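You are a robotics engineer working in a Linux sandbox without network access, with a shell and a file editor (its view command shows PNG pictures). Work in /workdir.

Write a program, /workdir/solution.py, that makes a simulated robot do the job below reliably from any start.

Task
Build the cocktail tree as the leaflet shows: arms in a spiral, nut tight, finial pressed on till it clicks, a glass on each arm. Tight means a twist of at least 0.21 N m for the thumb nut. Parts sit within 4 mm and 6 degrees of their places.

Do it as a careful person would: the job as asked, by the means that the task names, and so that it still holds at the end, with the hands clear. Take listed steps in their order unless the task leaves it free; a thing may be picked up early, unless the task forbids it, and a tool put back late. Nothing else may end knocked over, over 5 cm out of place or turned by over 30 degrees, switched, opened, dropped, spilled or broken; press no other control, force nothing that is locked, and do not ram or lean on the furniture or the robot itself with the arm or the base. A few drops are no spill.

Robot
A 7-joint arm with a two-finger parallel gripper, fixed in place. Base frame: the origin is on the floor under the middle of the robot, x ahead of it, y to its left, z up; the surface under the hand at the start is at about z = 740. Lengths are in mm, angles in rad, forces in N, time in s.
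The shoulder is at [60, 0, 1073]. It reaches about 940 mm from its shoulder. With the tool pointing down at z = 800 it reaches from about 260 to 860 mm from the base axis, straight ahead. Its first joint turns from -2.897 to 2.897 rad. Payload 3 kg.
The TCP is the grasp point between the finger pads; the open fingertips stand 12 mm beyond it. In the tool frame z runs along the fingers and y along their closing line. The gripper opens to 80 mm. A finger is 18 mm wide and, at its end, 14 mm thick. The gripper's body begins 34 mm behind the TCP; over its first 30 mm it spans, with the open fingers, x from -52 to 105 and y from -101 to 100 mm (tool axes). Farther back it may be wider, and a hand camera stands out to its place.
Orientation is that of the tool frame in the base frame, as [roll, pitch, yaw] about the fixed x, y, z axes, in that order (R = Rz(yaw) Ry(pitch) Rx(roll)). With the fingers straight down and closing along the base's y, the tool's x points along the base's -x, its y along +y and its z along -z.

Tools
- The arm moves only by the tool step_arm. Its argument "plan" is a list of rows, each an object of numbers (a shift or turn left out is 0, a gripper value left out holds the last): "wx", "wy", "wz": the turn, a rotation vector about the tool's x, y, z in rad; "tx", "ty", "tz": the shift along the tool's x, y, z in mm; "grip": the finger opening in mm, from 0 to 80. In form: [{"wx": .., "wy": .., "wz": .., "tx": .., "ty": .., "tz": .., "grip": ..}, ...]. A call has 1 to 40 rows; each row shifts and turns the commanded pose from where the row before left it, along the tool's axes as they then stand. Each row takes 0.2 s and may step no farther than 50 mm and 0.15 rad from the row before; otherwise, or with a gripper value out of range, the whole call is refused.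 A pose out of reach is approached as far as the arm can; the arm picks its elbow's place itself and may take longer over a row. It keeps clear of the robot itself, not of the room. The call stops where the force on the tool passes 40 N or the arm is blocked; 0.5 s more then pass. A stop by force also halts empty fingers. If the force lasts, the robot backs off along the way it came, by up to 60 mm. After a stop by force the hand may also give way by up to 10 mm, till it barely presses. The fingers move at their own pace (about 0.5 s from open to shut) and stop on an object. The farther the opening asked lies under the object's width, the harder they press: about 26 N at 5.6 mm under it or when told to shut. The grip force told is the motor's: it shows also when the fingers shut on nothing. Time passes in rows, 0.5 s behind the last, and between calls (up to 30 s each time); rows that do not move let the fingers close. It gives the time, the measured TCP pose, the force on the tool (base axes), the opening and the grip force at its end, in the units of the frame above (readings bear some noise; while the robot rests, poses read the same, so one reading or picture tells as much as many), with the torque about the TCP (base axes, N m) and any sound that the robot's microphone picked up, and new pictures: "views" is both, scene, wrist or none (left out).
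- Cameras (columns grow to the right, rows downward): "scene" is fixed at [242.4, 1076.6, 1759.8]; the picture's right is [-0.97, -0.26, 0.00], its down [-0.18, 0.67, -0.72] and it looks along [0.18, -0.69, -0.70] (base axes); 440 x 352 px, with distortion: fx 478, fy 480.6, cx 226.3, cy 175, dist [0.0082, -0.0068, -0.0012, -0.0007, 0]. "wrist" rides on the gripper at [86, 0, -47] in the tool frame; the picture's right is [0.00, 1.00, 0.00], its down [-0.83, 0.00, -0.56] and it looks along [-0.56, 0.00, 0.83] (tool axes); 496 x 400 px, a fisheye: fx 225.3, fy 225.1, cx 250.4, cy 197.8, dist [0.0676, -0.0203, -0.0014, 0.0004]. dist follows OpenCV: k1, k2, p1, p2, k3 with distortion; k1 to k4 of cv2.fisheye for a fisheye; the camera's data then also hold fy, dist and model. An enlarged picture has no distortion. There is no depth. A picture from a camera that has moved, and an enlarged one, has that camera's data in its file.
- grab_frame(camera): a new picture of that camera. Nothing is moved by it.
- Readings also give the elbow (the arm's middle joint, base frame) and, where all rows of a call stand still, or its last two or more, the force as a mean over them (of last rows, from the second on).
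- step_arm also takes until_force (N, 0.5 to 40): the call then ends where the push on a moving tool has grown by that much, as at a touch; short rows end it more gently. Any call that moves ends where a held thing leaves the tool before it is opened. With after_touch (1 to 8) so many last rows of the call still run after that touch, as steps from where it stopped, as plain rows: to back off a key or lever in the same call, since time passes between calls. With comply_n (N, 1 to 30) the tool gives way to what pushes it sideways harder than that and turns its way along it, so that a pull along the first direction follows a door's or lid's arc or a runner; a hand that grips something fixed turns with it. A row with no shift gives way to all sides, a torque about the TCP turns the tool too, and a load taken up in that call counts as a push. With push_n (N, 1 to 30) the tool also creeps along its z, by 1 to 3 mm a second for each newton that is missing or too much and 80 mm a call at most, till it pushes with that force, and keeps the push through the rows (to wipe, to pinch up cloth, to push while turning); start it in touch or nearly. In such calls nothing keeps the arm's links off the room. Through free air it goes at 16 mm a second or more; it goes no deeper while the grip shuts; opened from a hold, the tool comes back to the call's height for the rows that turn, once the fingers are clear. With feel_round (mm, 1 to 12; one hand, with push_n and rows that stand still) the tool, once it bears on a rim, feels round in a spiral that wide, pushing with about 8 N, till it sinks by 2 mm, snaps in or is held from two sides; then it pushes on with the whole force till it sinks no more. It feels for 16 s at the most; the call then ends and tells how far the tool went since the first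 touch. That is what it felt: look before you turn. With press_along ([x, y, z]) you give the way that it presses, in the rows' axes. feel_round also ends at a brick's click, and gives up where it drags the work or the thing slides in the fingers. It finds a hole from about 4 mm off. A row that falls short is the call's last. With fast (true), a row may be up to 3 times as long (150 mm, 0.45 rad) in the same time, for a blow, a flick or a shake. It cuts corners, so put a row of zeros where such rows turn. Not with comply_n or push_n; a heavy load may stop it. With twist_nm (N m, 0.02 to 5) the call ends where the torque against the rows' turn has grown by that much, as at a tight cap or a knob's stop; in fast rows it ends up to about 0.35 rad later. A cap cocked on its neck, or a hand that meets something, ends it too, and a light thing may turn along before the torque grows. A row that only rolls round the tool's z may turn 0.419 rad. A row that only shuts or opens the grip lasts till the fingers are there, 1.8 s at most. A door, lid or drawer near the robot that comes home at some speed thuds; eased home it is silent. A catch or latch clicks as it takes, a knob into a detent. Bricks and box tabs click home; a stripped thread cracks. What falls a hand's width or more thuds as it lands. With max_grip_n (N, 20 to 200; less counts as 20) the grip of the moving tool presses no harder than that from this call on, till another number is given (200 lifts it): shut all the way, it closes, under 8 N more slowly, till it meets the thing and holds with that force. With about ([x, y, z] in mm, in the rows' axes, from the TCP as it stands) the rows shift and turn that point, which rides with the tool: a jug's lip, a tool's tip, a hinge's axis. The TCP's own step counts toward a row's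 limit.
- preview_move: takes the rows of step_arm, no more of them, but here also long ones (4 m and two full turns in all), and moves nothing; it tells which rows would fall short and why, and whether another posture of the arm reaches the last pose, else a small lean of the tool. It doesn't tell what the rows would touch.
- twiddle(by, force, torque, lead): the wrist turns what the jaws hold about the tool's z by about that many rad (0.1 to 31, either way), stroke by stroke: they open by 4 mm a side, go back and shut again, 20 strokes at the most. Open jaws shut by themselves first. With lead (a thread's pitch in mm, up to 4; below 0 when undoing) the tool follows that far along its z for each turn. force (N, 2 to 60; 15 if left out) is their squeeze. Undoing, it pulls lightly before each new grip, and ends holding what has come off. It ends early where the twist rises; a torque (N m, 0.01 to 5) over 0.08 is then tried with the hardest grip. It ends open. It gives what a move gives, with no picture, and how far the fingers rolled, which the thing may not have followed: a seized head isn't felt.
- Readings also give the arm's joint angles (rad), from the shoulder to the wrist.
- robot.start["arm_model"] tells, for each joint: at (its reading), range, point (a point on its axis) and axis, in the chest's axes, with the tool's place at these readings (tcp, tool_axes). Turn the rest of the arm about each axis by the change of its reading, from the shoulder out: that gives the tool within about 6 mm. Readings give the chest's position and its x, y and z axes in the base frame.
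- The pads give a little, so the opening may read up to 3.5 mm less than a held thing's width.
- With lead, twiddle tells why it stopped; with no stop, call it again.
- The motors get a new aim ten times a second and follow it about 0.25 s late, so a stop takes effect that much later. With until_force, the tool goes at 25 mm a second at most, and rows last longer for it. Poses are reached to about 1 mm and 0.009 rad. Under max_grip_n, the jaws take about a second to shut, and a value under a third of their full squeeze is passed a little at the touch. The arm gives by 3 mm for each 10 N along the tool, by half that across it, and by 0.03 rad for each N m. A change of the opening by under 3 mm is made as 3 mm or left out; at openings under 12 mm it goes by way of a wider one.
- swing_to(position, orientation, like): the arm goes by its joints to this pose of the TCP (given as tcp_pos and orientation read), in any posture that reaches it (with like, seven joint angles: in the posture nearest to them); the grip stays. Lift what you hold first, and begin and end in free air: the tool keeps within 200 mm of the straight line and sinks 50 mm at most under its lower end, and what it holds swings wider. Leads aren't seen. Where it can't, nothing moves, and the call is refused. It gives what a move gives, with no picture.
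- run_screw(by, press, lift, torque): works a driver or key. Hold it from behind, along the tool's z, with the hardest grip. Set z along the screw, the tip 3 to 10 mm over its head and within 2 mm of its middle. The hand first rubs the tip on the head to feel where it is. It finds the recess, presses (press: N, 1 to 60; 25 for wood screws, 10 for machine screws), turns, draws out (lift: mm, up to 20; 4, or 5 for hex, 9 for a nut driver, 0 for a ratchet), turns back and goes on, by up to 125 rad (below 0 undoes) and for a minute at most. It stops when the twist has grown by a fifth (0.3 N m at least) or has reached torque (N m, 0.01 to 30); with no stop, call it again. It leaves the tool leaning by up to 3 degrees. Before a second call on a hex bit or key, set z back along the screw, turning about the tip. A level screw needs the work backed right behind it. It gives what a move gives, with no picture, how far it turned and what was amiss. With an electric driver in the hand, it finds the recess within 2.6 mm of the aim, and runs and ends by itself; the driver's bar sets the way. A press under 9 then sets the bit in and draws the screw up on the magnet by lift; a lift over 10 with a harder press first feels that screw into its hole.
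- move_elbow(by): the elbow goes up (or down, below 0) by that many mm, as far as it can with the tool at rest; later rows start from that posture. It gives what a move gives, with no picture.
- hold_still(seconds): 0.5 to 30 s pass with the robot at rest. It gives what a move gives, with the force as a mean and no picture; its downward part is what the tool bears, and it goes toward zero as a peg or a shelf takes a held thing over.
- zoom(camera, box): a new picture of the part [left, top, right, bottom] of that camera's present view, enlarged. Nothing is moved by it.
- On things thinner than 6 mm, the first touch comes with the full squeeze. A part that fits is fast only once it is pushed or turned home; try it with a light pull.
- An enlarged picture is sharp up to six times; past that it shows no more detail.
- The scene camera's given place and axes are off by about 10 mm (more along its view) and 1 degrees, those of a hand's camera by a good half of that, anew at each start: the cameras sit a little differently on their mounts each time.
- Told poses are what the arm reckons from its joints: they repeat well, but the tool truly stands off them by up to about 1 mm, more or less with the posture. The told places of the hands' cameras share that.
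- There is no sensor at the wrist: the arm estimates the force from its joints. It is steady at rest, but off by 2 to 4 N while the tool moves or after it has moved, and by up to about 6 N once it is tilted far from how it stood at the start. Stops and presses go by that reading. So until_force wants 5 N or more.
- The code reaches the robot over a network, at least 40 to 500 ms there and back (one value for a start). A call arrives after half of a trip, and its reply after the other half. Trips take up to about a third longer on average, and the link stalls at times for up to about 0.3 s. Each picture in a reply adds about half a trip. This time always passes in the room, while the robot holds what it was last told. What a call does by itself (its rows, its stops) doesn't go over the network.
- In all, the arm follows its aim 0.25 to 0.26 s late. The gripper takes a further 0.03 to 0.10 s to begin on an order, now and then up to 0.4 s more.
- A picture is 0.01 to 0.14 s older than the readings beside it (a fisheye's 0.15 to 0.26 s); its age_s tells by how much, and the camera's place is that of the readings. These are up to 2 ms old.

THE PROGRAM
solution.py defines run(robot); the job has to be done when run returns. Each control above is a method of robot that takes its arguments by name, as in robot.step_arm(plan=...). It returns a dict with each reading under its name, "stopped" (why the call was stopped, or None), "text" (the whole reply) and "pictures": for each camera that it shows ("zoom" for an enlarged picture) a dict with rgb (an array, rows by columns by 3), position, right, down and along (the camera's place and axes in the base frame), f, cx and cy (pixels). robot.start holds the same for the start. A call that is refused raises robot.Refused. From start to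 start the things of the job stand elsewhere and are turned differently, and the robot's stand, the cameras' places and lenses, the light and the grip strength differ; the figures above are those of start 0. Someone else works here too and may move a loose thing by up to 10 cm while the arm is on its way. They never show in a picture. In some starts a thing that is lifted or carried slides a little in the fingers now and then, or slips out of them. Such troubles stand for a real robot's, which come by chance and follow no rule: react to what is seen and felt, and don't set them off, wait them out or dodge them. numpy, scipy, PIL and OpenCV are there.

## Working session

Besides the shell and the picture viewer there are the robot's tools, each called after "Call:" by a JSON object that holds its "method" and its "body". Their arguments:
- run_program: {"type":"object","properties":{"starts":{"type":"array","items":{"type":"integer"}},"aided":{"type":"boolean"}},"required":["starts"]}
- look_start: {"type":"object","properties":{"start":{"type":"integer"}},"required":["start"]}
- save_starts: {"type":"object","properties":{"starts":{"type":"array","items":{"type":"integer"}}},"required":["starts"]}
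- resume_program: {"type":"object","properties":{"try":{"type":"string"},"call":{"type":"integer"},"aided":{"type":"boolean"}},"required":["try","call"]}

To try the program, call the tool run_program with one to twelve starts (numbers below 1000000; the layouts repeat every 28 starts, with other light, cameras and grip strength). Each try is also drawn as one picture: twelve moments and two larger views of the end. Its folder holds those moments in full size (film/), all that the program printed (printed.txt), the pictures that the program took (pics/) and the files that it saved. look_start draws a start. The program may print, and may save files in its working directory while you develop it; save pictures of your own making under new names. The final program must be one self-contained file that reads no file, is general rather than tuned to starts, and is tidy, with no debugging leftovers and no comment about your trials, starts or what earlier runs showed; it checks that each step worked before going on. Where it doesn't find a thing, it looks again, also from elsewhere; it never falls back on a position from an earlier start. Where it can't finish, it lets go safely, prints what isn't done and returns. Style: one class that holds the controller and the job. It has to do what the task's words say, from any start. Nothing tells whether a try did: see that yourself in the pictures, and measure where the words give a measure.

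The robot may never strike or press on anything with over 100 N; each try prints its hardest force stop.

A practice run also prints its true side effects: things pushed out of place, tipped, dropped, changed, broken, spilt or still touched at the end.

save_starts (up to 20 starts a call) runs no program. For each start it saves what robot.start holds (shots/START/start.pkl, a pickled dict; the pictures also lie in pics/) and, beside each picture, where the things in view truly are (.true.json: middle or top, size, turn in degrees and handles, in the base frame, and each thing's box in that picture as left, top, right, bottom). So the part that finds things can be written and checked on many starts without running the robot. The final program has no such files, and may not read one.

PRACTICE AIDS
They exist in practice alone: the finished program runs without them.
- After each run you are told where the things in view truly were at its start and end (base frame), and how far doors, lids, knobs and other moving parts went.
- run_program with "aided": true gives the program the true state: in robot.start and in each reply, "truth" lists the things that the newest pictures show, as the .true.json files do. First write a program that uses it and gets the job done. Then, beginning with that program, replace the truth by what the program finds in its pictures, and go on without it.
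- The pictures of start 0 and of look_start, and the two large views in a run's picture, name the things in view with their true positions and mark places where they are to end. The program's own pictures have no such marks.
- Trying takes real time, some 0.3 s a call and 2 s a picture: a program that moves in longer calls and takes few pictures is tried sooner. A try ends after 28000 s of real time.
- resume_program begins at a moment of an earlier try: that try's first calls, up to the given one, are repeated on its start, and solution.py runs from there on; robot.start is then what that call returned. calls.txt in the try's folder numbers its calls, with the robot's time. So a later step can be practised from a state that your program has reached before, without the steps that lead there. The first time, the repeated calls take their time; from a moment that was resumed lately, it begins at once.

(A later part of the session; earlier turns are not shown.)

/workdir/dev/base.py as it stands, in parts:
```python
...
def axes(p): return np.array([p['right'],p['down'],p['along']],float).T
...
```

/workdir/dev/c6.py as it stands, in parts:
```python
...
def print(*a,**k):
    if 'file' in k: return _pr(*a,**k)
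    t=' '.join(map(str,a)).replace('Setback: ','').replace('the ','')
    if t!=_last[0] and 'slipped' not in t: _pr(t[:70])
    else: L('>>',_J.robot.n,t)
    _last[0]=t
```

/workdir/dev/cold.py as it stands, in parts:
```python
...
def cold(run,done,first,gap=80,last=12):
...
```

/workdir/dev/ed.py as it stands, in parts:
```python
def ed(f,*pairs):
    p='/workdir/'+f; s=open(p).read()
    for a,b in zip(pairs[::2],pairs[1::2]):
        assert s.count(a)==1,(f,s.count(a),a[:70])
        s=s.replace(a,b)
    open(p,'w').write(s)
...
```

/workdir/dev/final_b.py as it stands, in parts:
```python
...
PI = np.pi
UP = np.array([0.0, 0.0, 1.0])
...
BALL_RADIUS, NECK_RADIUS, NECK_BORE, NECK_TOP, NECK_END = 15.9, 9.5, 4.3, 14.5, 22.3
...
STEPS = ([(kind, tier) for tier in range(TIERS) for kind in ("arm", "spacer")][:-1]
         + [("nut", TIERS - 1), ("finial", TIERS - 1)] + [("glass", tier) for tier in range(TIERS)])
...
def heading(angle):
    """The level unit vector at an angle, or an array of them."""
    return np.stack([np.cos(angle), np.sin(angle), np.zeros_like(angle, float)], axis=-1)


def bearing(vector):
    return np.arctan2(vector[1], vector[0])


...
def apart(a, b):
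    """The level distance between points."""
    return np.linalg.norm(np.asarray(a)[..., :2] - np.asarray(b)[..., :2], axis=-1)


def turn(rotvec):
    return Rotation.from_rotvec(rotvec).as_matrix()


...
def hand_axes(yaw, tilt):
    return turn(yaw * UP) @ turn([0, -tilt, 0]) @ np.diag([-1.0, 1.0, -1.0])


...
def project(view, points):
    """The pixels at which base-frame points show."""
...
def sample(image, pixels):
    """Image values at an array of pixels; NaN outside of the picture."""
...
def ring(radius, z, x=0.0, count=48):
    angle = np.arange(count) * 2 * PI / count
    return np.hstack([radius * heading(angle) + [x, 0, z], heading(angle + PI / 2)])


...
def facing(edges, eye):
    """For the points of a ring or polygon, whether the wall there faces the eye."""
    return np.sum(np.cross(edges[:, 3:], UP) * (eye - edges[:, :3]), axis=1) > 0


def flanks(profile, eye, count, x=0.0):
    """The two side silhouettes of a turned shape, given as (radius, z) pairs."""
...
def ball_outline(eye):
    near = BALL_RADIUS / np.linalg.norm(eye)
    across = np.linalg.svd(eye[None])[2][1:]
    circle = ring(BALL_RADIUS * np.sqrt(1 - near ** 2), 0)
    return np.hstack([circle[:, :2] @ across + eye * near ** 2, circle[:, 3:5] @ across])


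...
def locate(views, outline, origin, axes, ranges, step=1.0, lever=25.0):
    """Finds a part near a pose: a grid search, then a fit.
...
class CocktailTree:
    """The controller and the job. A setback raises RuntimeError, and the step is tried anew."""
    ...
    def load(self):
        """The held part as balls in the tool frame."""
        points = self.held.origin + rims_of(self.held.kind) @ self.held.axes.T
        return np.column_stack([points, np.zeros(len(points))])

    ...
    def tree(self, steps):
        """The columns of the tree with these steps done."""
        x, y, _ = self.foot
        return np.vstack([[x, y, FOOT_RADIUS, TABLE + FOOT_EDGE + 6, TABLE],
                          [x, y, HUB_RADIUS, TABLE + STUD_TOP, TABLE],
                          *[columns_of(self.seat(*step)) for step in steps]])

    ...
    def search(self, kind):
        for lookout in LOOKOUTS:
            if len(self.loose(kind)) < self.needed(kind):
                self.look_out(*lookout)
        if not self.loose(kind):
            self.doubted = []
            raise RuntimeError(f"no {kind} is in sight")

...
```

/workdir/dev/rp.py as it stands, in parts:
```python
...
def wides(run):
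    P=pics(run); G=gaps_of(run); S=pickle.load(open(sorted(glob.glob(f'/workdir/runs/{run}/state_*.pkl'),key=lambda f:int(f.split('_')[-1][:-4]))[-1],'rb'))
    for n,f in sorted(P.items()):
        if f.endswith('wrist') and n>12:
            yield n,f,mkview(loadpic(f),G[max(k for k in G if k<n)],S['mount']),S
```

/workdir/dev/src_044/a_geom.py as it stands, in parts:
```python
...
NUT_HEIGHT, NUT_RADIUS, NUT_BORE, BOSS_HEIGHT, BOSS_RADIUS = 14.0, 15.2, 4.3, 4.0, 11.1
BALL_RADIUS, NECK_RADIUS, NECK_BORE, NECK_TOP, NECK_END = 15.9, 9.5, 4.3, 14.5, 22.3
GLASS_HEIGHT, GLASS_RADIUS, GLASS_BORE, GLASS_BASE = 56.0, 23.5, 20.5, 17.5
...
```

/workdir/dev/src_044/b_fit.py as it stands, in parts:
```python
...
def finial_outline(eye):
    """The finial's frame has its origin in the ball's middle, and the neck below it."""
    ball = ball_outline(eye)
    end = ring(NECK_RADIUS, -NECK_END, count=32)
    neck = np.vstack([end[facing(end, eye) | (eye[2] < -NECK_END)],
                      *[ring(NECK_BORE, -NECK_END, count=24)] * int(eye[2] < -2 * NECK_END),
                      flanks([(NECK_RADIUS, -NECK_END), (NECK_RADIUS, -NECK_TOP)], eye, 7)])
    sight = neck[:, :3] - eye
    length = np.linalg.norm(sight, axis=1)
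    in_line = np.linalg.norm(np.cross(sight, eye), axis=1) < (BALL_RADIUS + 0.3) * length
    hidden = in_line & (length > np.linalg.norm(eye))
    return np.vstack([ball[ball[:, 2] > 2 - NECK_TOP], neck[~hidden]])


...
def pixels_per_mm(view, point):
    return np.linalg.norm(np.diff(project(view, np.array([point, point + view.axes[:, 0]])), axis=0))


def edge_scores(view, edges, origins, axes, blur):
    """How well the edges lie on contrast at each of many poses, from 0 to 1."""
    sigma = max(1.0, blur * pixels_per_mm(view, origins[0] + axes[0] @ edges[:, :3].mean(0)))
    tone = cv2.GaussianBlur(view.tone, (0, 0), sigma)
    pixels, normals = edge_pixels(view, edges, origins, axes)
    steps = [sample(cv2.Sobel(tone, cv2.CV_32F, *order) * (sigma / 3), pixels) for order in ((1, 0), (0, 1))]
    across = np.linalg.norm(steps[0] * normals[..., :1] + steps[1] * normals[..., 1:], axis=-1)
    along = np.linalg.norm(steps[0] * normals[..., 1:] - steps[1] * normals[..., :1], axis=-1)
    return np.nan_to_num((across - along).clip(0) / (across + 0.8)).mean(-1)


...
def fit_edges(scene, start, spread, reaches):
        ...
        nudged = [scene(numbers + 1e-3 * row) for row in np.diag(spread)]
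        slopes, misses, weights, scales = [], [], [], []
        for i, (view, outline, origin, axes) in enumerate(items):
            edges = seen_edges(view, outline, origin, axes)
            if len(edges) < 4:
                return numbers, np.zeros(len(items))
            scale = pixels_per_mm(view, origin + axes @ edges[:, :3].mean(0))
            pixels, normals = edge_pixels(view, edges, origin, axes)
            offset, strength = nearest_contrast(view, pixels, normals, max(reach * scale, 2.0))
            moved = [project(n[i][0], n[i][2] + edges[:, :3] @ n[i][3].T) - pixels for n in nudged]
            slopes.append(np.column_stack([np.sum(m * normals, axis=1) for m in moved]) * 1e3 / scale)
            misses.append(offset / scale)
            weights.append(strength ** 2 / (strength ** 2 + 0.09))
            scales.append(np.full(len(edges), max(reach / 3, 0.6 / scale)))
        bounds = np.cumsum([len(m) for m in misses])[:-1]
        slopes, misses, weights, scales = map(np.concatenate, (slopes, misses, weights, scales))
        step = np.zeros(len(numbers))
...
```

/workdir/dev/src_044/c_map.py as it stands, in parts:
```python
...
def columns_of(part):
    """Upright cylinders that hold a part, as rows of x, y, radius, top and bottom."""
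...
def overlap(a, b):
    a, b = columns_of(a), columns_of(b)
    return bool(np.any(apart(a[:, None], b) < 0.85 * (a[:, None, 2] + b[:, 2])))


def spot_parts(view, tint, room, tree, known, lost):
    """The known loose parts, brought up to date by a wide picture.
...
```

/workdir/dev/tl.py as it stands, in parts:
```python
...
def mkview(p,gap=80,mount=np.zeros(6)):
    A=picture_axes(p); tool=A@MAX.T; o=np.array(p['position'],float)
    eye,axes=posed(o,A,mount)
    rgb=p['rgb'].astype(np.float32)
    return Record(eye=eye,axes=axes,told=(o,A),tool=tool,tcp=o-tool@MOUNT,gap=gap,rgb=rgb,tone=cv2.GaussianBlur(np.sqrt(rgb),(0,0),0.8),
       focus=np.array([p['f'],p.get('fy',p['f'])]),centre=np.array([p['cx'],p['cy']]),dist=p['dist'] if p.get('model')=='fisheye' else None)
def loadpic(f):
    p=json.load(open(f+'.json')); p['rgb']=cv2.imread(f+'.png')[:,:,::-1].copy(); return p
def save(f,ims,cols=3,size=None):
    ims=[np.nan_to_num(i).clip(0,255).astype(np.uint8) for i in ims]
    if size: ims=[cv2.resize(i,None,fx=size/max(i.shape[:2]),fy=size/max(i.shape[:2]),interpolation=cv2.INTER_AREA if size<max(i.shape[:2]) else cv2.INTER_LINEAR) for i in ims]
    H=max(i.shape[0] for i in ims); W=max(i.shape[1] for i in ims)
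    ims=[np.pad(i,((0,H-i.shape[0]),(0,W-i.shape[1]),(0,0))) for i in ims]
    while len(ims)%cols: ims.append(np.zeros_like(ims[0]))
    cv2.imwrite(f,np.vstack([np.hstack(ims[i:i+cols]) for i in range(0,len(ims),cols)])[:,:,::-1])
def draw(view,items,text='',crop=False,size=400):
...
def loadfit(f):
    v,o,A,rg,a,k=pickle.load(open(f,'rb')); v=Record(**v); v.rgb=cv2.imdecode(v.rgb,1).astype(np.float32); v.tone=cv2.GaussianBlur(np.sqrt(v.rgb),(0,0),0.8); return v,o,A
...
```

View /workdir/v/m.png

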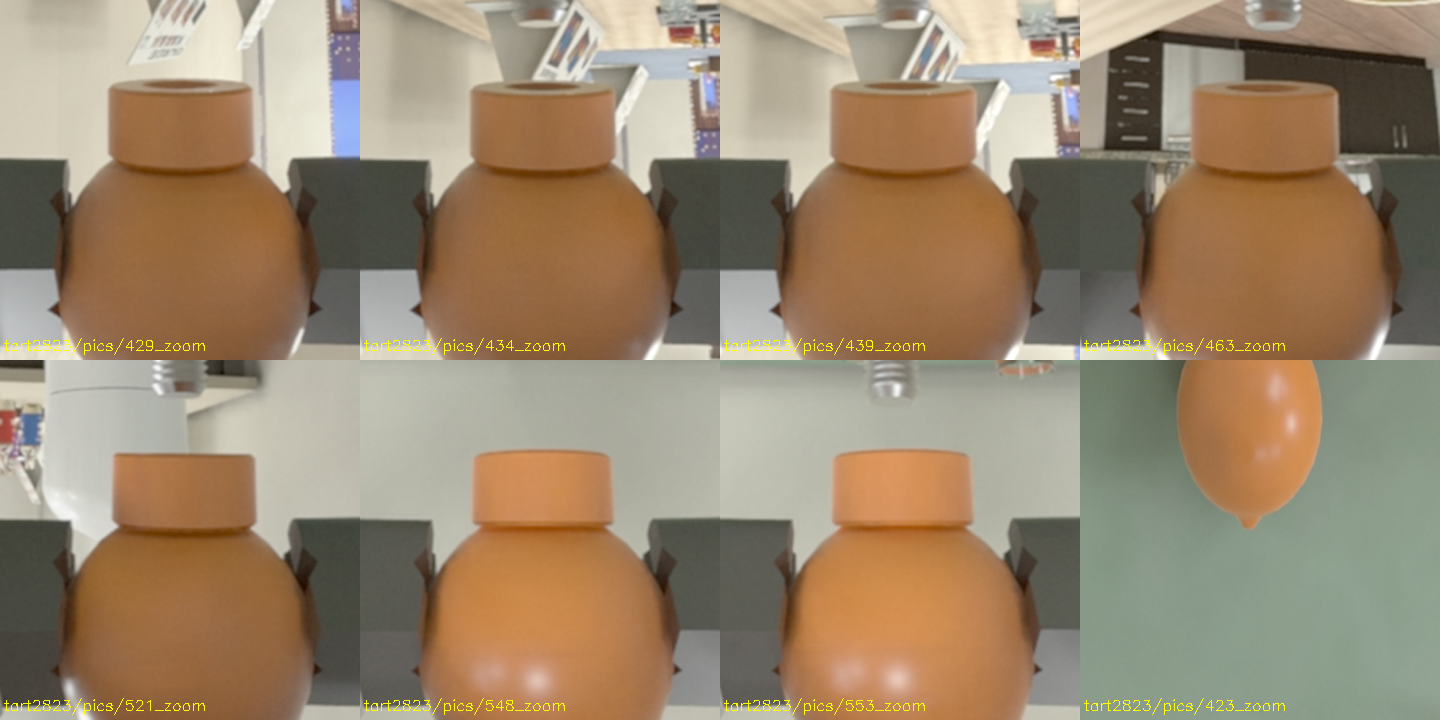

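```bash
cd /workdir && ls runs/*/fits/*_finial.pkl 2>/dev/null | wc -l; cat > dev/a6.py <<'E'
exec(open('/workdir/dev/cold.py').read())
old=finial_outline
def mk(bore):
  def new(eye):
    ball = ball_outline(eye)
    end, root = (ring(NECK_RADIUS, -depth, count=32) for depth in (NECK_END, NECK_TOP))
    neck = np.vstack([end[facing(end, eye) | (eye[2] < -NECK_END)], root[facing(root, eye)],
                      *[ring(NECK_BORE, -NECK_END, count=24)] * int(eye[2] < -bore * NECK_END),
                      flanks([(NECK_RADIUS, -NECK_END), (NECK_RADIUS, -NECK_TOP)], eye, 7)])
    sight = neck[:, :3] - eye
    length = np.linalg.norm(sight, axis=1)
    in_line = np.linalg.norm(np.cross(sight, eye), axis=1) < (BALL_RADIUS + 0.3) * length
    hidden = in_line & (length > np.linalg.norm(eye))
    return np.vstack([ball[ball[:, 2] > 2 - NECK_TOP], neck[~hidden]])
  return new
new=mk(2)
j,P,W=cold('044_start2823',12,-165.5); ims=[]
for n in [n for n in P if 380<n<508 and P[n].endswith('zoom')]:
    v=mkview(loadpic(P[n]),30.2,j.mount)
    tilt=np.arccos(-v.tool[2,2])
    if tilt<0.3: continue
    out=[]
    for ol in (old,new):
      for t0 in (0.82,0.68):
        A=v.tool@hand_axes(0,t0).T@turn(PI*UP); o=v.tcp-1.4*UP
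        f=locate([v],ol,o,A,[3,.8,6,.02,.12,0],1.2,20); a=v.tool.T@f.axes
        out.append(f'{f.share:.2f} {np.degrees(np.arctan2(-a[0,2],-a[2,2])):.1f} {((f.origin-v.tcp)@v.tool)[[0,2]].round(1)}')
    print(n,' | '.join(out))
    if n in(384,393,474,500): ims.append(draw(v,[(new,f.origin,f.axes)],str(n),True,360))
save('v/m.png',ims,4)
E
python3 dev/a6.py
```

```text
182
384 0.84 47.6 [ 0.1 -0.2] | 0.94 38.5 [ 0.  -0.2] | 0.91 50.3 [-0.6  0. ] | 0.74 38.5 [ 0.  -0.2]
388 0.89 47.4 [-0.  -0.3] | 0.87 37.9 [-0.2 -0.3] | 0.83 50.0 [-0.6 -0.1] | 0.83 49.7 [-0.6 -0.2]
393 0.87 47.3 [-0.  -0.4] | 0.95 38.1 [-0.1 -0.4] | 0.91 49.9 [-0.5 -0.3] | 0.77 38.0 [-0.1 -0.4]
397 0.84 47.5 [-0.1 -0.4] | 0.93 38.0 [-0.3 -0.4] | 0.86 50.0 [-0.7 -0.2] | 0.76 38.0 [-0.3 -0.4]
402 0.92 47.3 [-0.1 -0.5] | 0.90 42.6 [-0.7 -0.3] | 0.88 49.9 [-0.6 -0.3] | 0.72 37.9 [-0.4 -0.4]
411 0.68 48.5 [-2.   1.6] | 0.91 35.8 [-0.1 -0.6] | 0.80 51.0 [-0.  -0.6] | 0.77 36.0 [-0.  -0.6]
417 0.72 43.4 [ 1.  -0.9] | 0.86 35.3 [-0.1 -0.7] | 0.84 50.9 [-0.1 -0.6] | 0.83 50.7 [-0.1 -0.7]
421 0.81 48.3 [ 0.2 -0.8] | 0.91 35.8 [-0.2 -0.7] | 0.84 51.1 [-0.3 -0.6] | 0.74 48.0 [ 0.1 -0.7]
426 0.82 48.3 [ 0.3 -0.9] | 0.88 36.0 [-0.3 -0.7] | 0.84 50.9 [-0.3 -0.7] | 0.77 50.3 [-0.2 -0.7]
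431 0.72 47.1 [ 0.1 -0.8] | 0.85 35.8 [-0.4 -0.7] | 0.77 50.2 [-0.4 -0.7] | 0.74 46.8 [-1.4 -0.7]
441 0.74 40.5 [-0.3 -0.5] | 0.87 38.4 [-0.4 -0.7] | 0.82 49.7 [-1.  -0.5] | 0.66 39.4 [-0.4 -0.5]
447 0.82 40.3 [-0.4 -0.5] | 0.87 39.3 [-0.6 -0.5] | 0.84 49.6 [-1.3 -0.2] | 0.72 39.3 [-0.6 -0.5]
451 0.83 40.5 [-0.7 -0.5] | 0.89 39.1 [-0.8 -0.6] | 0.80 48.4 [-1.4 -0.3] | 0.74 39.3 [-0.8 -0.6]
456 0.84 40.5 [-0.9 -0.6] | 0.85 39.5 [-1.  -0.6] | 0.80 47.5 [-1.5 -0.4] | 0.83 47.2 [-1.3 -0.5]
462 0.83 42.6 [-0.7 -0.6] | 0.90 38.9 [-1.1 -0.8] | 0.81 46.9 [-1.5 -0.5] | 0.83 46.6 [-1.3 -0.7]
470 0.91 42.6 [-0.6 -1. ] | 0.97 38.9 [-1.2 -0.9] | 0.84 46.3 [-1.3 -0.8] | 0.85 46.1 [-1.3 -0.8]
474 0.98 39.6 [-1.2 -0.9] | 0.98 39.1 [-1.3 -0.9] | 0.82 45.0 [-1.2 -0.9] | 0.82 44.9 [-1.1 -1. ]
480 0.96 37.5 [-1.2 -0.9] | 0.96 36.9 [-1.3 -0.9] | 0.67 44.6 [-0.5 -1.1] | 0.75 37.0 [-1.3 -0.9]
485 0.96 36.4 [-1.3 -1. ] | 0.94 35.7 [-1.3 -1. ] | 0.62 43.9 [-0.1 -1.3] | 0.76 40.1 [-1.7 -0.9]
489 0.91 34.2 [-1.4 -1. ] | 0.92 33.4 [-1.4 -1.1] | 0.62 47.5 [-0.8 -1.1] | 0.73 37.5 [-1.9 -0.9]
500 0.95 33.4 [-1.5 -1.1] | 0.95 32.4 [-1.5 -1.1] | 0.75 40.4 [-2.  -0.9] | 0.68 37.2 [-2.1 -0.9]
505 0.95 33.0 [-1.5 -1.1] | 0.95 31.9 [-1.6 -1.1] | 0.59 45.5 [-0.2 -1.5] | 0.76 38.3 [-2.2 -0.9]
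```

View /workdir/v/m.png

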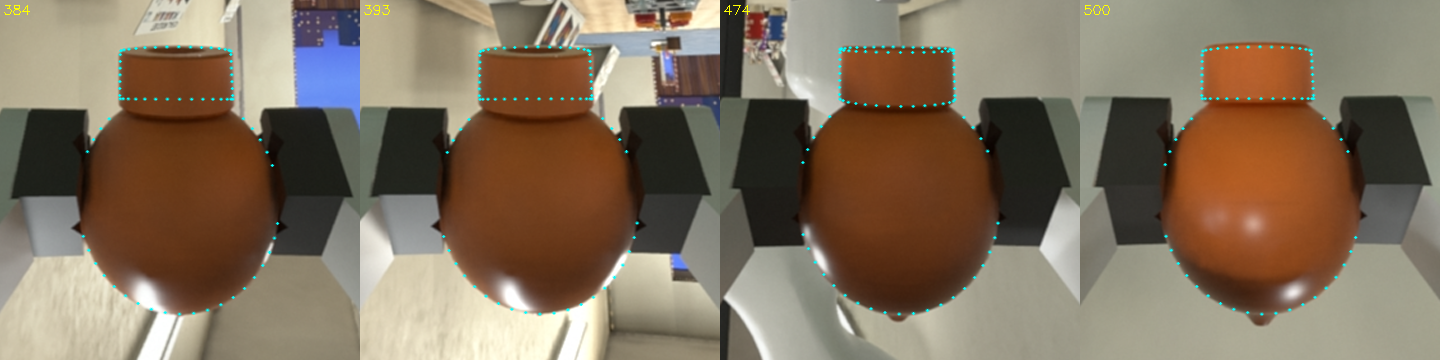

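```bash
cd /workdir && cat > dev/a7.py <<'E'
exec(open('/workdir/dev/cold.py').read())
old=finial_outline
ROOT=13.3; RR=9.5
def new(eye):
    ball = ball_outline(eye)
    end, root = ring(NECK_RADIUS, -NECK_END, count=32), ring(RR, -ROOT, count=32)
    neck = np.vstack([end[facing(end, eye) | (eye[2] < -NECK_END)], root[facing(root, eye)],
                      *[ring(NECK_BORE, -NECK_END, count=24)] * int(eye[2] < -2 * NECK_END),
                      flanks([(NECK_RADIUS, -NECK_END), (NECK_RADIUS, -NECK_TOP)], eye, 7)])
    sight = neck[:, :3] - eye
    length = np.linalg.norm(sight, axis=1)
    in_line = np.linalg.norm(np.cross(sight, eye), axis=1) < (BALL_RADIUS + 0.3) * length
    hidden = in_line & (length > np.linalg.norm(eye))
    return np.vstack([ball[ball[:, 2] > 2 - NECK_TOP], neck[~hidden]])
j,P,W=cold('044_start2823',12,-165.5); ims=[]
for n,t0 in ((384,.83),(393,.83),(417,.84),(485,.63),(500,.57),(505,.57)):
    v=mkview(loadpic(P[n]),30.2,j.mount)
    A=v.tool@hand_axes(0,t0).T@turn(PI*UP); o=v.tcp-1.4*UP
    f=locate([v],old,o,A,[3,.8,6,.02,.04,0],1.2,20); a=v.tool.T@f.axes
    eye=(v.eye-f.origin)@f.axes; d=heading(bearing(eye))
    zs=np.arange(-16,-10.9,.25); prof=np.zeros(len(zs))
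    for da in np.linspace(-.8,.8,9):
        pts=9.5*heading(bearing(eye)+da)+zs[:,None]*UP
        prof+=sample(v.tone,project(v,f.origin+pts@f.axes.T)).mean(-1)/9
    print(n,round(f.share,2),np.degrees(np.arctan2(-a[0,2],-a[2,2])).round(1),eye.round(0),np.round((prof-prof[0])*10).astype(int))
    ims.append(draw(v,[(new,f.origin,f.axes)],str(n),True,400))
print(zs)
save('v/m.png',ims,3)
E
python3 dev/a7.py
```

```text
384 0.89 47.6 [ 93.   6. -30.] [  0   0   0   0   0   0  -1  -1  -3 -11 -22 -30 -30 -22 -15 -12 -10 -10  -9  -8  -7]
393 0.86 47.4 [ 93.   6. -30.] [  0   0   0   0   0   0  -1  -1  -3 -11 -22 -28 -29 -23 -16 -12 -11 -10  -9  -8  -7]
417 0.77 48.3 [ 92.   6. -31.] [  0   0   0   0   0  -1  -1  -1  -4 -14 -25 -30 -27 -19 -13  -9  -7  -6  -6  -5  -4]
485 0.94 35.7 [ 98.   6. -11.] [  0   0   0  -1  -1  -1  -1  -1  -3 -11 -21 -29 -35 -33 -25 -17 -14 -12 -11 -11 -10]
500 0.95 32.2 [98.  6. -6.] [  0   0   0   0   0  -1  -1  -1  -1  -6 -14 -20 -28 -34 -31 -24 -19 -17 -16 -14 -13]
505 0.97 31.9 [98.  6. -5.] [  0   0   0   0   0   0  -1  -1  -2  -6 -12 -19 -29 -35 -30 -23 -19 -17 -16 -15 -14]
[-16.   -15.75 -15.5  -15.25 -15.   -14.75 -14.5  -14.25 -14.   -13.75 -13.5  -13.25 -13.   -12.75 -12.5  -12.25 -12.   -11.75 -11.5  -11.25 -11.  ]
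```

View /workdir/v/m.png

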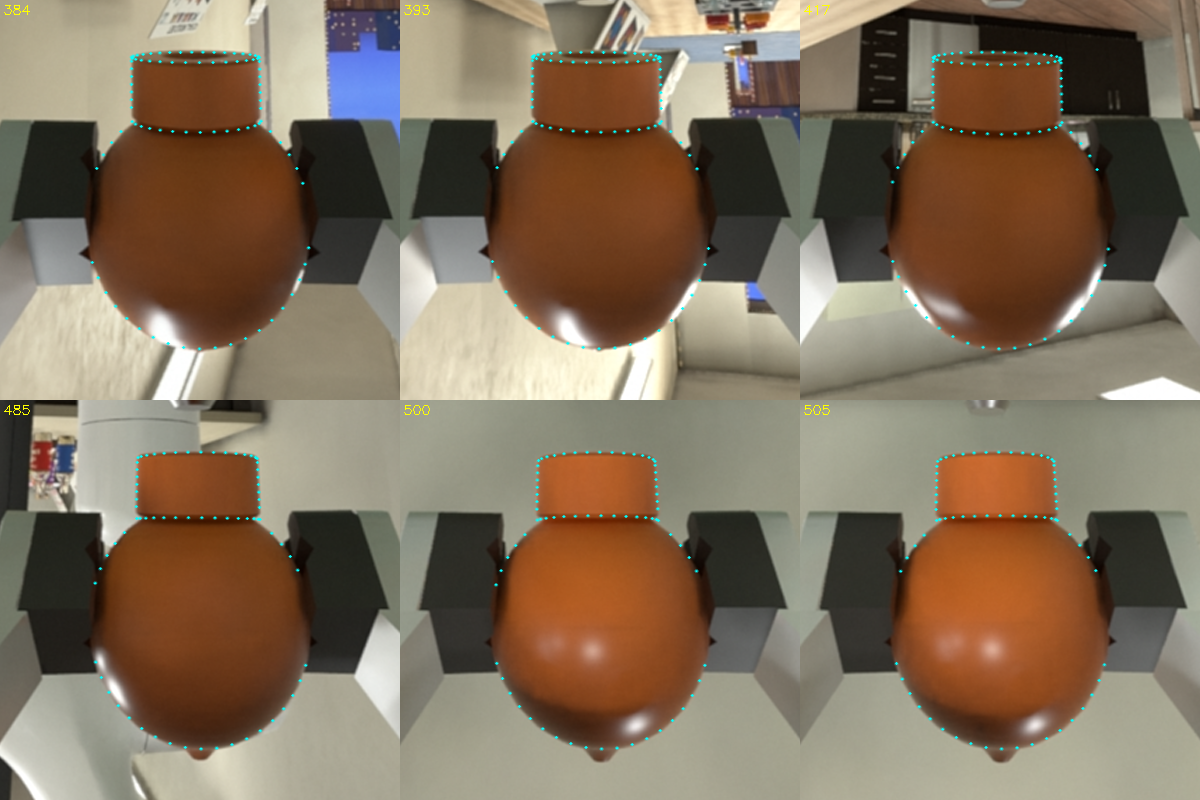

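```bash
cd /workdir && cat > dev/e1.py <<'E'
exec(open('/workdir/dev/ed.py').read())
ed('src/a_geom.py','NECK_END = 15.9, 9.5, 4.3, 14.5, 22.3','NECK_END = 15.9, 9.5, 4.3, 13.5, 22.3')
E
cat dev/ed.py; grep -n "def finial_outline\|def edge_scores\|def nearest_contrast\|NECK_TOP\|def spot_parts\|def recover\|def travel" src/*.py
```

```text
def ed(f,*pairs):
    p='/workdir/'+f; s=open(p).read()
    for a,b in zip(pairs[::2],pairs[1::2]):
        assert s.count(a)==1,(f,s.count(a),a[:70])
        s=s.replace(a,b)
    open(p,'w').write(s)
def between(f,a,b,new):
    p='/workdir/'+f; s=open(p).read(); assert s.count(a)==1,(s.count(a),a)
    i=s.index(a); j=s.index(b,i+1) if b else len(s)
    open(p,'w').write(s[:i]+new+s[j:])
src/a_geom.py:35:BALL_RADIUS, NECK_RADIUS, NECK_BORE, NECK_TOP, NECK_END = 15.9, 9.5, 4.3, 14.5, 22.3
src/b_fit.py:116:def finial_outline(eye):
src/b_fit.py:122:                      flanks([(NECK_RADIUS, -NECK_END), (NECK_RADIUS, -NECK_TOP)], eye, 7)])
src/b_fit.py:127:    return np.vstack([ball[ball[:, 2] > 2 - NECK_TOP], neck[~hidden]])
src/b_fit.py:167:def edge_scores(view, edges, origins, axes, blur):
src/b_fit.py:178:def nearest_contrast(view, pixels, normals, reach):
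src/c_map.py:146:def spot_parts(view, tint, room, tree, known, lost):
src/e_ctl.py:116:    def travel(self, position, yaw, tilt, grip=None):
src/e_ctl.py:826:    def recover(self):
```

```bash
cd /workdir && cat > dev/e1.py <<'E'
exec(open('/workdir/dev/ed.py').read())
ed('src/a_geom.py','NECK_END = 15.9, 9.5, 4.3, 14.5, 22.3','NECK_END = 15.9, 9.5, 4.3, 13.5, 22.3')
ed('src/b_fit.py','''    end = ring(NECK_RADIUS, -NECK_END, count=32)
    neck = np.vstack([end[facing(end, eye) | (eye[2] < -NECK_END)],
''','''    end, root = (ring(NECK_RADIUS, -depth, count=32) for depth in (NECK_END, NECK_TOP))
    neck = np.vstack([end[facing(end, eye) | (eye[2] < -NECK_END)], root[facing(root, eye)],
''','ball[:, 2] > 2 - NECK_TOP','ball[:, 2] > 1 - NECK_TOP',
'''    sigma = max(1.0, blur * pixels_per_mm(view, origins[0] + axes[0] @ edges[:, :3].mean(0)))
''','''    sigma = np.clip(blur * pixels_per_mm(view, origins[0] + axes[0] @ edges[:, :3].mean(0)), 1.0, 40.0)
''','max(reach * scale, 2.0))','np.clip(reach * scale, 2.0, 100.0))')
E
python3 dev/e1.py; cat > dev/a8.py <<'E'
exec(open('/workdir/dev/cold.py').read())
new=finial_outline; G={}
exec(open('/workdir/dev/src_044/a_geom.py').read()+open('/workdir/dev/src_044/b_fit.py').read(),G); old=G['finial_outline']
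rows={}
for f in sorted(glob.glob('runs/*/fits/*_finial.pkl')):
    run=f.split('/')[1]; n=int(f.split('/')[-1][:3])
    if run<'020': continue
    fn=[l.split()[3] for l in open(f'runs/{run}/log.txt') if l.startswith(f'   fit {n} finial')][0]
    vv,o,A,rg,a,k=pickle.load(open(f,'rb')); v,o,A=loadfit(f)
    r=[locate([v],ol,o,A,rg,*a,**k) for ol in (old,new)]
    w=[np.degrees(Rotation.from_matrix(A.T@x.axes).as_rotvec()[1]) for x in r]
    rows.setdefault(fn,[]).append(f'{run[:3]}_{run[9:]}:{n} {r[0].share:.2f}>{r[1].share:.2f}'+(f' w{w[0]:.1f}>{w[1]:.1f} e{((v.eye-o)@A)[2]:.0f}' if fn=='look_in_hand' else ''))
for k,v in rows.items(): print(k,len(v)); print(' | '.join(v))
E
timeout 550 python3 dev/a8.py
```

```text
<genexpr> 15
020_1:25 0.84>0.86 | 020_1:27 0.95>0.91 | 020_1:406 0.95>0.87 | 020_2:25 0.98>0.95 | 020_2:27 0.92>0.82 | 020_2:405 0.96>0.87 | 020_3:27 0.95>0.94 | 020_3:29 0.95>0.86 | 020_3:33 0.90>0.88 | 020_3:354 0.94>0.89 | 020_3:357 0.95>0.87 | 020_4:320 0.77>0.79 | 020_4:322 0.87>0.77 | 020_4:334 0.80>0.77 | 020_4:336 0.95>0.91
look_in_hand 14
020_1:413 0.97>0.94 w1.2>2.0 e-15 | 020_2:411 0.89>0.89 w-0.0>1.6 e-8 | 020_3:364 0.88>0.88 w1.4>2.2 e-10 | 020_3:370 0.91>0.89 w2.0>3.2 e-8 | 020_4:342 0.83>0.90 w0.5>-3.4 e-30 | 033_1:460 0.96>0.92 w1.4>2.0 e-15 | 033_2:440 0.77>0.77 w2.2>0.5 e-21 | 033_3:450 0.92>0.92 w0.1>3.0 e-9 | 033_7:423 0.85>0.84 w0.8>1.2 e-31 | 033_8:414 0.92>0.84 w2.7>0.1 e-27 | 036_0:591 0.95>0.92 w1.6>2.0 e-10 | 040_20:34 0.90>0.92 w-0.6>-0.3 e-37 | 042_20:53 0.89>0.91 w2.1>1.3 e-21 | 046_2823:384 0.96>0.84 w7.0>-0.5 e-29
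shows_seated 4
020_1:420 0.94>0.96 | 020_2:417 0.99>0.96 | 020_3:376 0.97>0.96 | 020_4:349 0.91>0.91
locate_on_side 101
033_0:33 0.95>0.92 | 033_0:35 0.87>0.86 | 033_0:398 0.98>0.98 | 033_0:400 0.98>0.98 | 033_0:412 0.95>0.77 | 033_0:414 0.95>0.88 | 033_1:25 0.86>0.87 | 033_1:27 0.96>0.92 | 033_1:405 0.86>0.87 | 033_1:407 0.95>0.89 | 033_1:437 0.89>0.84 | 033_1:439 0.96>0.94 | 033_1:452 0.90>0.86 | 033_1:454 0.94>0.89 | 033_2:25 0.97>0.97 | 033_2:27 0.95>0.83 | 033_2:394 0.95>0.90 | 033_2:411 0.93>0.90 | 033_2:414 0.76>0.77 | 033_2:432 0.87>0.80 | 033_2:434 0.94>0.90 | 033_3:27 0.92>0.80 | 033_3:29 0.94>0.86 | 033_3:412 0.95>0.90 | 033_3:414 0.97>0.95 | 033_3:426 0.87>0.74 | 033_3:428 0.95>0.88 | 033_3:441 0.95>0.84 | 033_3:444 0.95>0.91 | 033_5:25 0.97>0.93 | 033_5:27 0.97>0.97 | 033_5:31 0.97>0.97 | 033_6:31 0.96>0.95 | 033_6:33 0.95>0.89 | 033_7:25 0.89>0.71 | 033_7:27 0.98>0.94 | 033_7:385 0.94>0.94 | 033_7:397 0.95>0.89 | 033_7:399 0.83>0.75 | 033_7:412 0.93>0.93 | 033_7:414 0.95>0.88 | 033_7:417 0.95>0.87 | 033_8:377 0.95>0.92 | 033_8:379 0.95>0.90 | 033_8:392 0.84>0.84 | 033_8:394 0.95>0.90 | 033_8:406 0.91>0.85 | 033_8:408 0.95>0.87 | 033_9:379 0.76>0.77 | 033_9:381 0.85>0.88 | 033_9:393 0.76>0.78 | 033_9:395 0.94>0.91 | 033_9:408 0.45>0.44 | 033_9:414 0.46>0.46 | 033_9:424 0.44>0.45 | 033_9:434 0.49>0.49 | 033_9:444 0.48>0.49 | 033_9:454 0.52>0.52 | 033_9:464 0.46>0.46 | 033_9:474 0.46>0.46 | 033_9:484 0.47>0.49 | 033_9:494 0.50>0.50 | 033_9:504 0.50>0.50 | 033_9:515 0.47>0.47 | 033_9:525 0.53>0.40 | 036_0:565 0.98>0.93 | 036_0:568 0.98>0.98 | 036_0:580 0.90>0.90 | 036_0:582 0.98>0.96 | 036_0:584 0.95>0.88 | 040_20:10 0.87>0.79 | 040_20:12 0.75>0.81 | 040_20:24 0.95>0.95 | 040_20:26 0.98>0.97 | 040_20:28 0.95>0.88 | 041_20:8 0.50>0.50 | 041_20:14 0.49>0.49 | 041_20:24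 0.28>0.24 | 041_20:30 0.25>0.22 | 041_20:36 0.27>0.25 | 041_20:44 0.23>0.23 | 041_20:50 0.25>0.21 | 041_20:56 0.26>0.22 | 041_20:62 0.29>0.25 | 041_20:68 0.26>0.23 | 041_20:74 0.23>0.21 | 041_20:80 0.23>0.20 | 041_20:86 0.23>0.22 | 041_20:92 0.28>0.26 | 042_20:10 0.87>0.80 | 042_20:12 0.81>0.81 | 042_20:24 0.87>0.87 | 042_20:27 0.98>0.98 | 042_20:30 0.95>0.91 | 042_20:45 0.95>0.92 | 042_20:47 0.95>0.92 | 043_20:10 0.87>0.79 | 043_20:12 0.79>0.83 | 043_20:24 0.90>0.81 | 046_2823:375 0.82>0.80 | 046_2823:377 0.94>0.90
find_on_tree 9
033_1:466 0.92>0.94 | 033_2:447 0.96>0.94 | 033_3:456 0.97>0.97 | 033_7:430 0.96>0.96 | 033_8:421 0.92>0.91 | 036_0:599 0.94>0.95 | 040_20:40 0.92>0.90 | 042_20:61 0.93>0.93 | 046_2823:391 0.85>0.88
```

```bash
cd /workdir && cat > dev/e1.py <<'E'
exec(open('/workdir/dev/ed.py').read())
ed('src/b_fit.py','''    neck = np.vstack([end[facing(end, eye) | (eye[2] < -NECK_END)], root[facing(root, eye)],
''','''    side_on = abs(eye[2] + NECK_END) < 0.3 * np.hypot(eye[0], eye[1])
    neck = np.vstack([end[facing(end, eye) | (eye[2] < -NECK_END)], root[facing(root, eye) & side_on],
''')
E
python3 dev/e1.py; cat >> dev/a8.py <<'E'
E
timeout 550 python3 dev/a8.py | python3 -c "
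import sys,re
for l in sys.stdin:
    if '|' not in l: print(l.strip()); continue
    it=l.strip().split(' | ')
    print([i for i in it if (lambda m: float(m[1])-float(m[2])>0.07 or ' w' in i)(re.search(r' ([\d.]+)>([\d.]+)',i))])
"
sed -i 's/^new=mk(2)/new=finial_outline/; s/for ol in (old,new)/for ol in (new,)/' dev/a6.py; python3 dev/a6.py
```

```text
<genexpr> 15
['020_1:406 0.95>0.87', '020_2:27 0.92>0.82', '020_2:405 0.96>0.87', '020_3:29 0.95>0.86', '020_3:357 0.95>0.87']
look_in_hand 14
['020_1:413 0.97>0.94 w1.2>2.0 e-15', '020_2:411 0.89>0.89 w-0.0>1.6 e-8', '020_3:364 0.88>0.88 w1.4>2.2 e-10', '020_3:370 0.91>0.89 w2.0>3.2 e-8', '020_4:342 0.83>0.90 w0.5>-3.4 e-30', '033_1:460 0.96>0.92 w1.4>2.0 e-15', '033_2:440 0.77>0.77 w2.2>0.5 e-21', '033_3:450 0.92>0.92 w0.1>3.0 e-9', '033_7:423 0.85>0.84 w0.8>1.2 e-31', '033_8:414 0.92>0.84 w2.7>0.1 e-27', '036_0:591 0.95>0.92 w1.6>2.0 e-10', '040_20:34 0.90>0.92 w-0.6>-0.3 e-37', '042_20:53 0.89>0.91 w2.1>1.3 e-21', '046_2823:384 0.96>0.84 w7.0>-0.5 e-29']
shows_seated 4
[]
locate_on_side 101
['033_2:27 0.95>0.83', '033_3:27 0.92>0.80', '033_3:29 0.94>0.86', '033_3:441 0.95>0.80', '033_7:25 0.89>0.71', '033_7:399 0.83>0.75', '033_7:417 0.95>0.87', '033_8:408 0.95>0.87', '033_9:525 0.53>0.40']
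find_on_tree 9
[]
384 0.82 47.4 [ 0.  -0.1] | 0.81 44.5 [-1.   0.1]
388 0.87 47.0 [ 0.  -0.3] | 0.81 43.4 [-0.7 -0.2]
393 0.84 47.1 [-0.  -0.3] | 0.80 46.0 [-0.4 -0.3]
397 0.84 47.3 [-0.1 -0.4] | 0.82 43.4 [-0.9 -0.2]
402 0.91 47.0 [-0.1 -0.4] | 0.79 43.5 [-0.9 -0.2]
411 0.78 49.1 [-1.8  1.4] | 0.76 43.7 [-1.  -0.3]
417 0.79 47.9 [ 0.3 -0.6] | 0.77 43.6 [-0.7 -0.6]
421 0.84 47.6 [ 0.3 -0.8] | 0.83 47.0 [ 0.1 -0.7]
426 0.82 47.4 [ 0.4 -0.9] | 0.83 47.2 [ 0.3 -0.9]
431 0.79 46.6 [ 0.1 -0.8] | 0.83 43.2 [-0.6 -0.9]
441 0.76 46.3 [-0.5 -0.4] | 0.79 46.0 [-0.2 -0.6]
447 0.84 45.9 [-0.5 -0.4] | 0.83 45.7 [-0.5 -0.5]
451 0.78 44.7 [-0.7 -0.4] | 0.78 39.2 [-0.6 -0.8]
456 0.77 43.6 [-0.6 -0.6] | 0.83 41.3 [-0.9 -0.6]
462 0.87 41.0 [-1.  -0.8] | 0.89 40.1 [-0.7 -1.1]
470 0.94 40.5 [-1.  -0.9] | 0.94 40.0 [-1.1 -0.9]
474 0.91 39.5 [-1.2 -0.9] | 0.92 39.2 [-1.3 -0.9]
480 0.91 37.6 [-1.2 -0.9] | 0.92 37.1 [-1.3 -0.9]
485 0.93 35.9 [-1.3 -1. ] | 0.93 35.4 [-1.3 -1. ]
489 0.84 34.6 [-1.3 -1. ] | 0.87 32.8 [-1.4 -1. ]
500 0.90 35.2 [-1.3 -1.1] | 0.90 34.1 [-1.4 -1.1]
505 0.90 34.7 [-1.3 -1.2] | 0.90 33.7 [-1.5 -1.2]
```

```bash
cd /workdir && cat > dev/e1.py <<'E'
exec(open('/workdir/dev/ed.py').read())
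ed('src/b_fit.py','''    side_on = abs(eye[2] + NECK_END) < 0.3 * np.hypot(eye[0], eye[1])
''','''    close_by = abs(eye[2] + NECK_END) < 35 and np.linalg.norm(eye) < 115
''','root[facing(root, eye) & side_on]','root[facing(root, eye) & close_by]',
'''    """The finial's frame has its origin in the ball's middle, and the neck below it."""
''','''    """The origin is in the ball's middle, the neck below it. The neck's root shows only from close beside it."""
''')
E
python3 dev/e1.py; timeout 550 python3 dev/a8.py | python3 -c "
import sys,re
for l in sys.stdin:
    if '|' not in l: print(l.strip()); continue
    it=l.strip().split(' | ')
    print([i for i in it if (lambda m: float(m[1])-float(m[2])>0.05)(re.search(r' ([\d.]+)>([\d.]+)',i))])
"; sed -n 140,200p src/c_map.py; ls dev
```

```text
<genexpr> 15
[]
look_in_hand 14
['033_8:414 0.92>0.84 w2.7>0.1 e-27', '046_2823:384 0.96>0.84 w7.0>-0.5 e-29']
shows_seated 4
[]
locate_on_side 101
['033_9:525 0.53>0.48']
find_on_tree 9
[]

def overlap(a, b):
    a, b = columns_of(a), columns_of(b)
    return bool(np.any(apart(a[:, None], b) < 0.85 * (a[:, None, 2] + b[:, 2])))


def spot_parts(view, tint, room, tree, known, lost):
    """The known loose parts, brought up to date by a wide picture.

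    tree holds the tree's columns. Whatever else lies about is taken for a part of the kind that is lost.
    """
    low = plan_view(view, tint, TABLE + 8)
    high = plan_view(view, tint, TABLE + GLASS_HEIGHT - 4)
    grey = (low.red > 0.1) & (low.red < 0.55) & (low.blue > 0.06) & (low.light > -0.6)
    middle = plan_view(view, tint, TABLE + GLASS_RADIUS + 8)
    orange, by_table = orange_cells(low), ndimage.binary_dilation(low.green, iterations=10)
    marked = (high.light < -0.17) | (high.red > 0.15)
    candidates = {
        "arm": spot_arms(low),
        "finial": spot_rings(low, [(orange, 0, 8), (orange, 8, 13), (orange, 0, 13), (by_table & ~orange, 30, 37)], 40),
        "glass": spot_rings(high, [(marked, 19, 22.5), (~marked, 0, 12), (high.green, 30, 38)], 40),
        "nut": spot_rings(low, [(grey, 6, 12), (low.green, 23, 29)], 26),
        "spacer": spot_rings(low, [(low.light < -0.4, 3, 10), (low.green & (low.light > -0.5), 22, 28)], 20),
        "tipped glass": spot_bands(middle) if lost == "glass" else []}
    fresh, columns = [], tree
    for name, found in candidates.items():
        for place, score, *angle in found:
            part = new_part(name.split()[-1], place, *angle, tipped=int("tipped" in name),
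                            score=score, slant=apart(place, view.eye))
            top = GLASS_RADIUS + 8 if part.tipped else BULK[part.kind][1] - 5
            if score > LEAST_SCORE and not screened(view.eye, place + top * UP, columns, 6.0):
                fresh.append(part)
                columns = np.vstack([columns, columns_of(part)])
    if lost in ("spacer", "nut", "finial"):
        columns = np.vstack([columns, *[columns_of(old) for old in known if old.kind != lost]])
        fresh += [new_part(lost, place, tipped=int(lost != "finial"), score=score, slant=apart(place, view.eye))
                  for place, score in spot_strays(low, view.eye, room, columns) if score > LEAST_SCORE]

    parts = list(fresh)
    for old in known:
        plan, radii = (high, [17, 21, 25]) if old.kind == "glass" else (low, [5, 8, 11])
        rims = old.place + heading(ALL_ROUND)[:, None] * np.array(radii)[:, None]
        gone = layer_at(plan, plan.green & (plan.light > -0.17), rims).mean() > 0.9
        if old.tipped and old.kind == "glass":
            gone = layer_at(middle, middle.seen & ~orange_cells(middle), rims).all()
        twin = next((new for new in fresh if new.kind == old.kind and overlap(new, old)), None)
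        if twin is None:
            parts += [] if gone else [old]
        elif (apart(columns_of(twin)[-1], columns_of(old)[-1]) < (45 if twin.tipped or old.tipped else 10)
              and old.score - old.slant / 800 > twin.score - twin.slant / 800):
            vars(twin).update(vars(old))
    kept = []
    for part in sorted(parts, key=lambda p: -p.score - 0.3 * (p.kind in ("arm", "finial"))):
        if not any(overlap(part, other) for other in kept):
            kept.append(part)
    return kept


def chart_room(views, tint, foot):
    """The table's frame and edges, the walls beside it and the leaflet on it.

a1.py
a2.py
a3.py
a4.py
a5.py
a6.py
a7.py
a8.py
base.py
c1.py
c2.py
c3.py
c4.py
c5.py
c6.py
c7.py
c8.py
cal.pkl
cold.py
collect.py
e1.py
ed.py
exp.py
final_a.py
final_b.py
fk.py
harness.py
lg.sh
lint.py
meas.py
mk.py
mkcold.py
mkcold2.py
mkres.py
mos.py
mt.py
off.py
rp.py
rs.py
src_021
src_027
src_033
src_044
t17.py
t18.py
t19.py
t20.py
t21.py
t22.py
tl.py
```

```bash
cd /workdir && ls -d runs/0[2-3]*/ | while read d; do [ -f $d/log.txt ] && [ $(wc -l < $d/log.txt) -gt 400 ] && echo -n "$(basename $d) "; done; echo
cat > dev/a9.py <<'E'
exec(open('/workdir/dev/cold.py').read())
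import itertools
src=open('/workdir/src/c_map.py').read()
src=src.replace("    kept = []\n","    HOOK(parts,known)\n    kept = []\n"); exec(src)
for run in sys.argv[1:]:
    log=open(f'runs/{run}/log.txt').read().split('\n')
    grabs=[(int(m[1]),np.array(eval(m[2])),float(m[3])) for l in log for m in [re.match(r'(\d+) t\d+ set_grip<(?:pinch|grab)\S* p(\[.*?\]) .* g([\d.]+) e',l)] if m]
    steps=[int(l.split()[1]) for l in log if l.startswith('==') and 'do_step' in l]
    parts=[]; seen=set(); prev=0
    def HOOK(ps,known):
        for a,b in itertools.permutations(ps,2):
            if a.kind=='glass' and b.kind!='glass' and overlap(a,b):
                real=[('glass' if g>40 else 'arm' if g<10 else 'small') for c,p,g in grabs if c>n and min(apart(p,a.place),apart(p,b.place))<20][:1]
                key=(b.kind,tuple((a.place//15)[:2]))
                if key not in seen:
                    seen.add(key); print(run,n,f'glass {a.score:.2f}{"old" if any(a is k for k in known) else "new"} s{a.slant:.0f} {b.kind} {b.score:.2f}{"old" if any(b is k for k in known) else "new"} s{b.slant:.0f} d{apart(a.place,b.place):.0f}',real,flush=True)
    for n,f,v,S in wides(run):
        for c,p,g in grabs:
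            if prev<c<n and parts:
                q=min(parts,key=lambda q:apart(columns_of(q),p).min()); parts=[x for x in parts if x is not q]
        prev=n
        j=CocktailTree.__new__(CocktailTree); vars(j).update(S)
        parts=spot_parts(v,j.tint,j.room,j.tree(STEPS[:max(0,sum(s<n for s in steps)-1)]),parts,None)
E
R=$(ls -d runs/0[2-3]*/ | while read d; do [ -f $d/log.txt ] && [ $(wc -l < $d/log.txt) -gt 400 ] && echo "$(basename $d)"; done)
echo $R | xargs -n 4 -P 2 env OMP_NUM_THREADS=1 timeout 500 python3 dev/a9.py 2>&1 | tail -70
```

```text
020_start1 020_start2 020_start3 020_start4 021_start10 021_start11 021_start12 021_start2 021_start3 021_start6 021_start7 021_start8 021_start9 023_start0 023_start1 023_start10 023_start13 023_start14 023_start15 023_start16 023_start18 023_start2 023_start4 023_start5 033_start0 033_start1 033_start10 033_start11 033_start2 033_start3 033_start4 033_start5 033_start6 033_start7 033_start8 033_start9 
Still running in the background as job /tmp/bash_jobs.1000/ee88b1e57902 (pid 13178).
```

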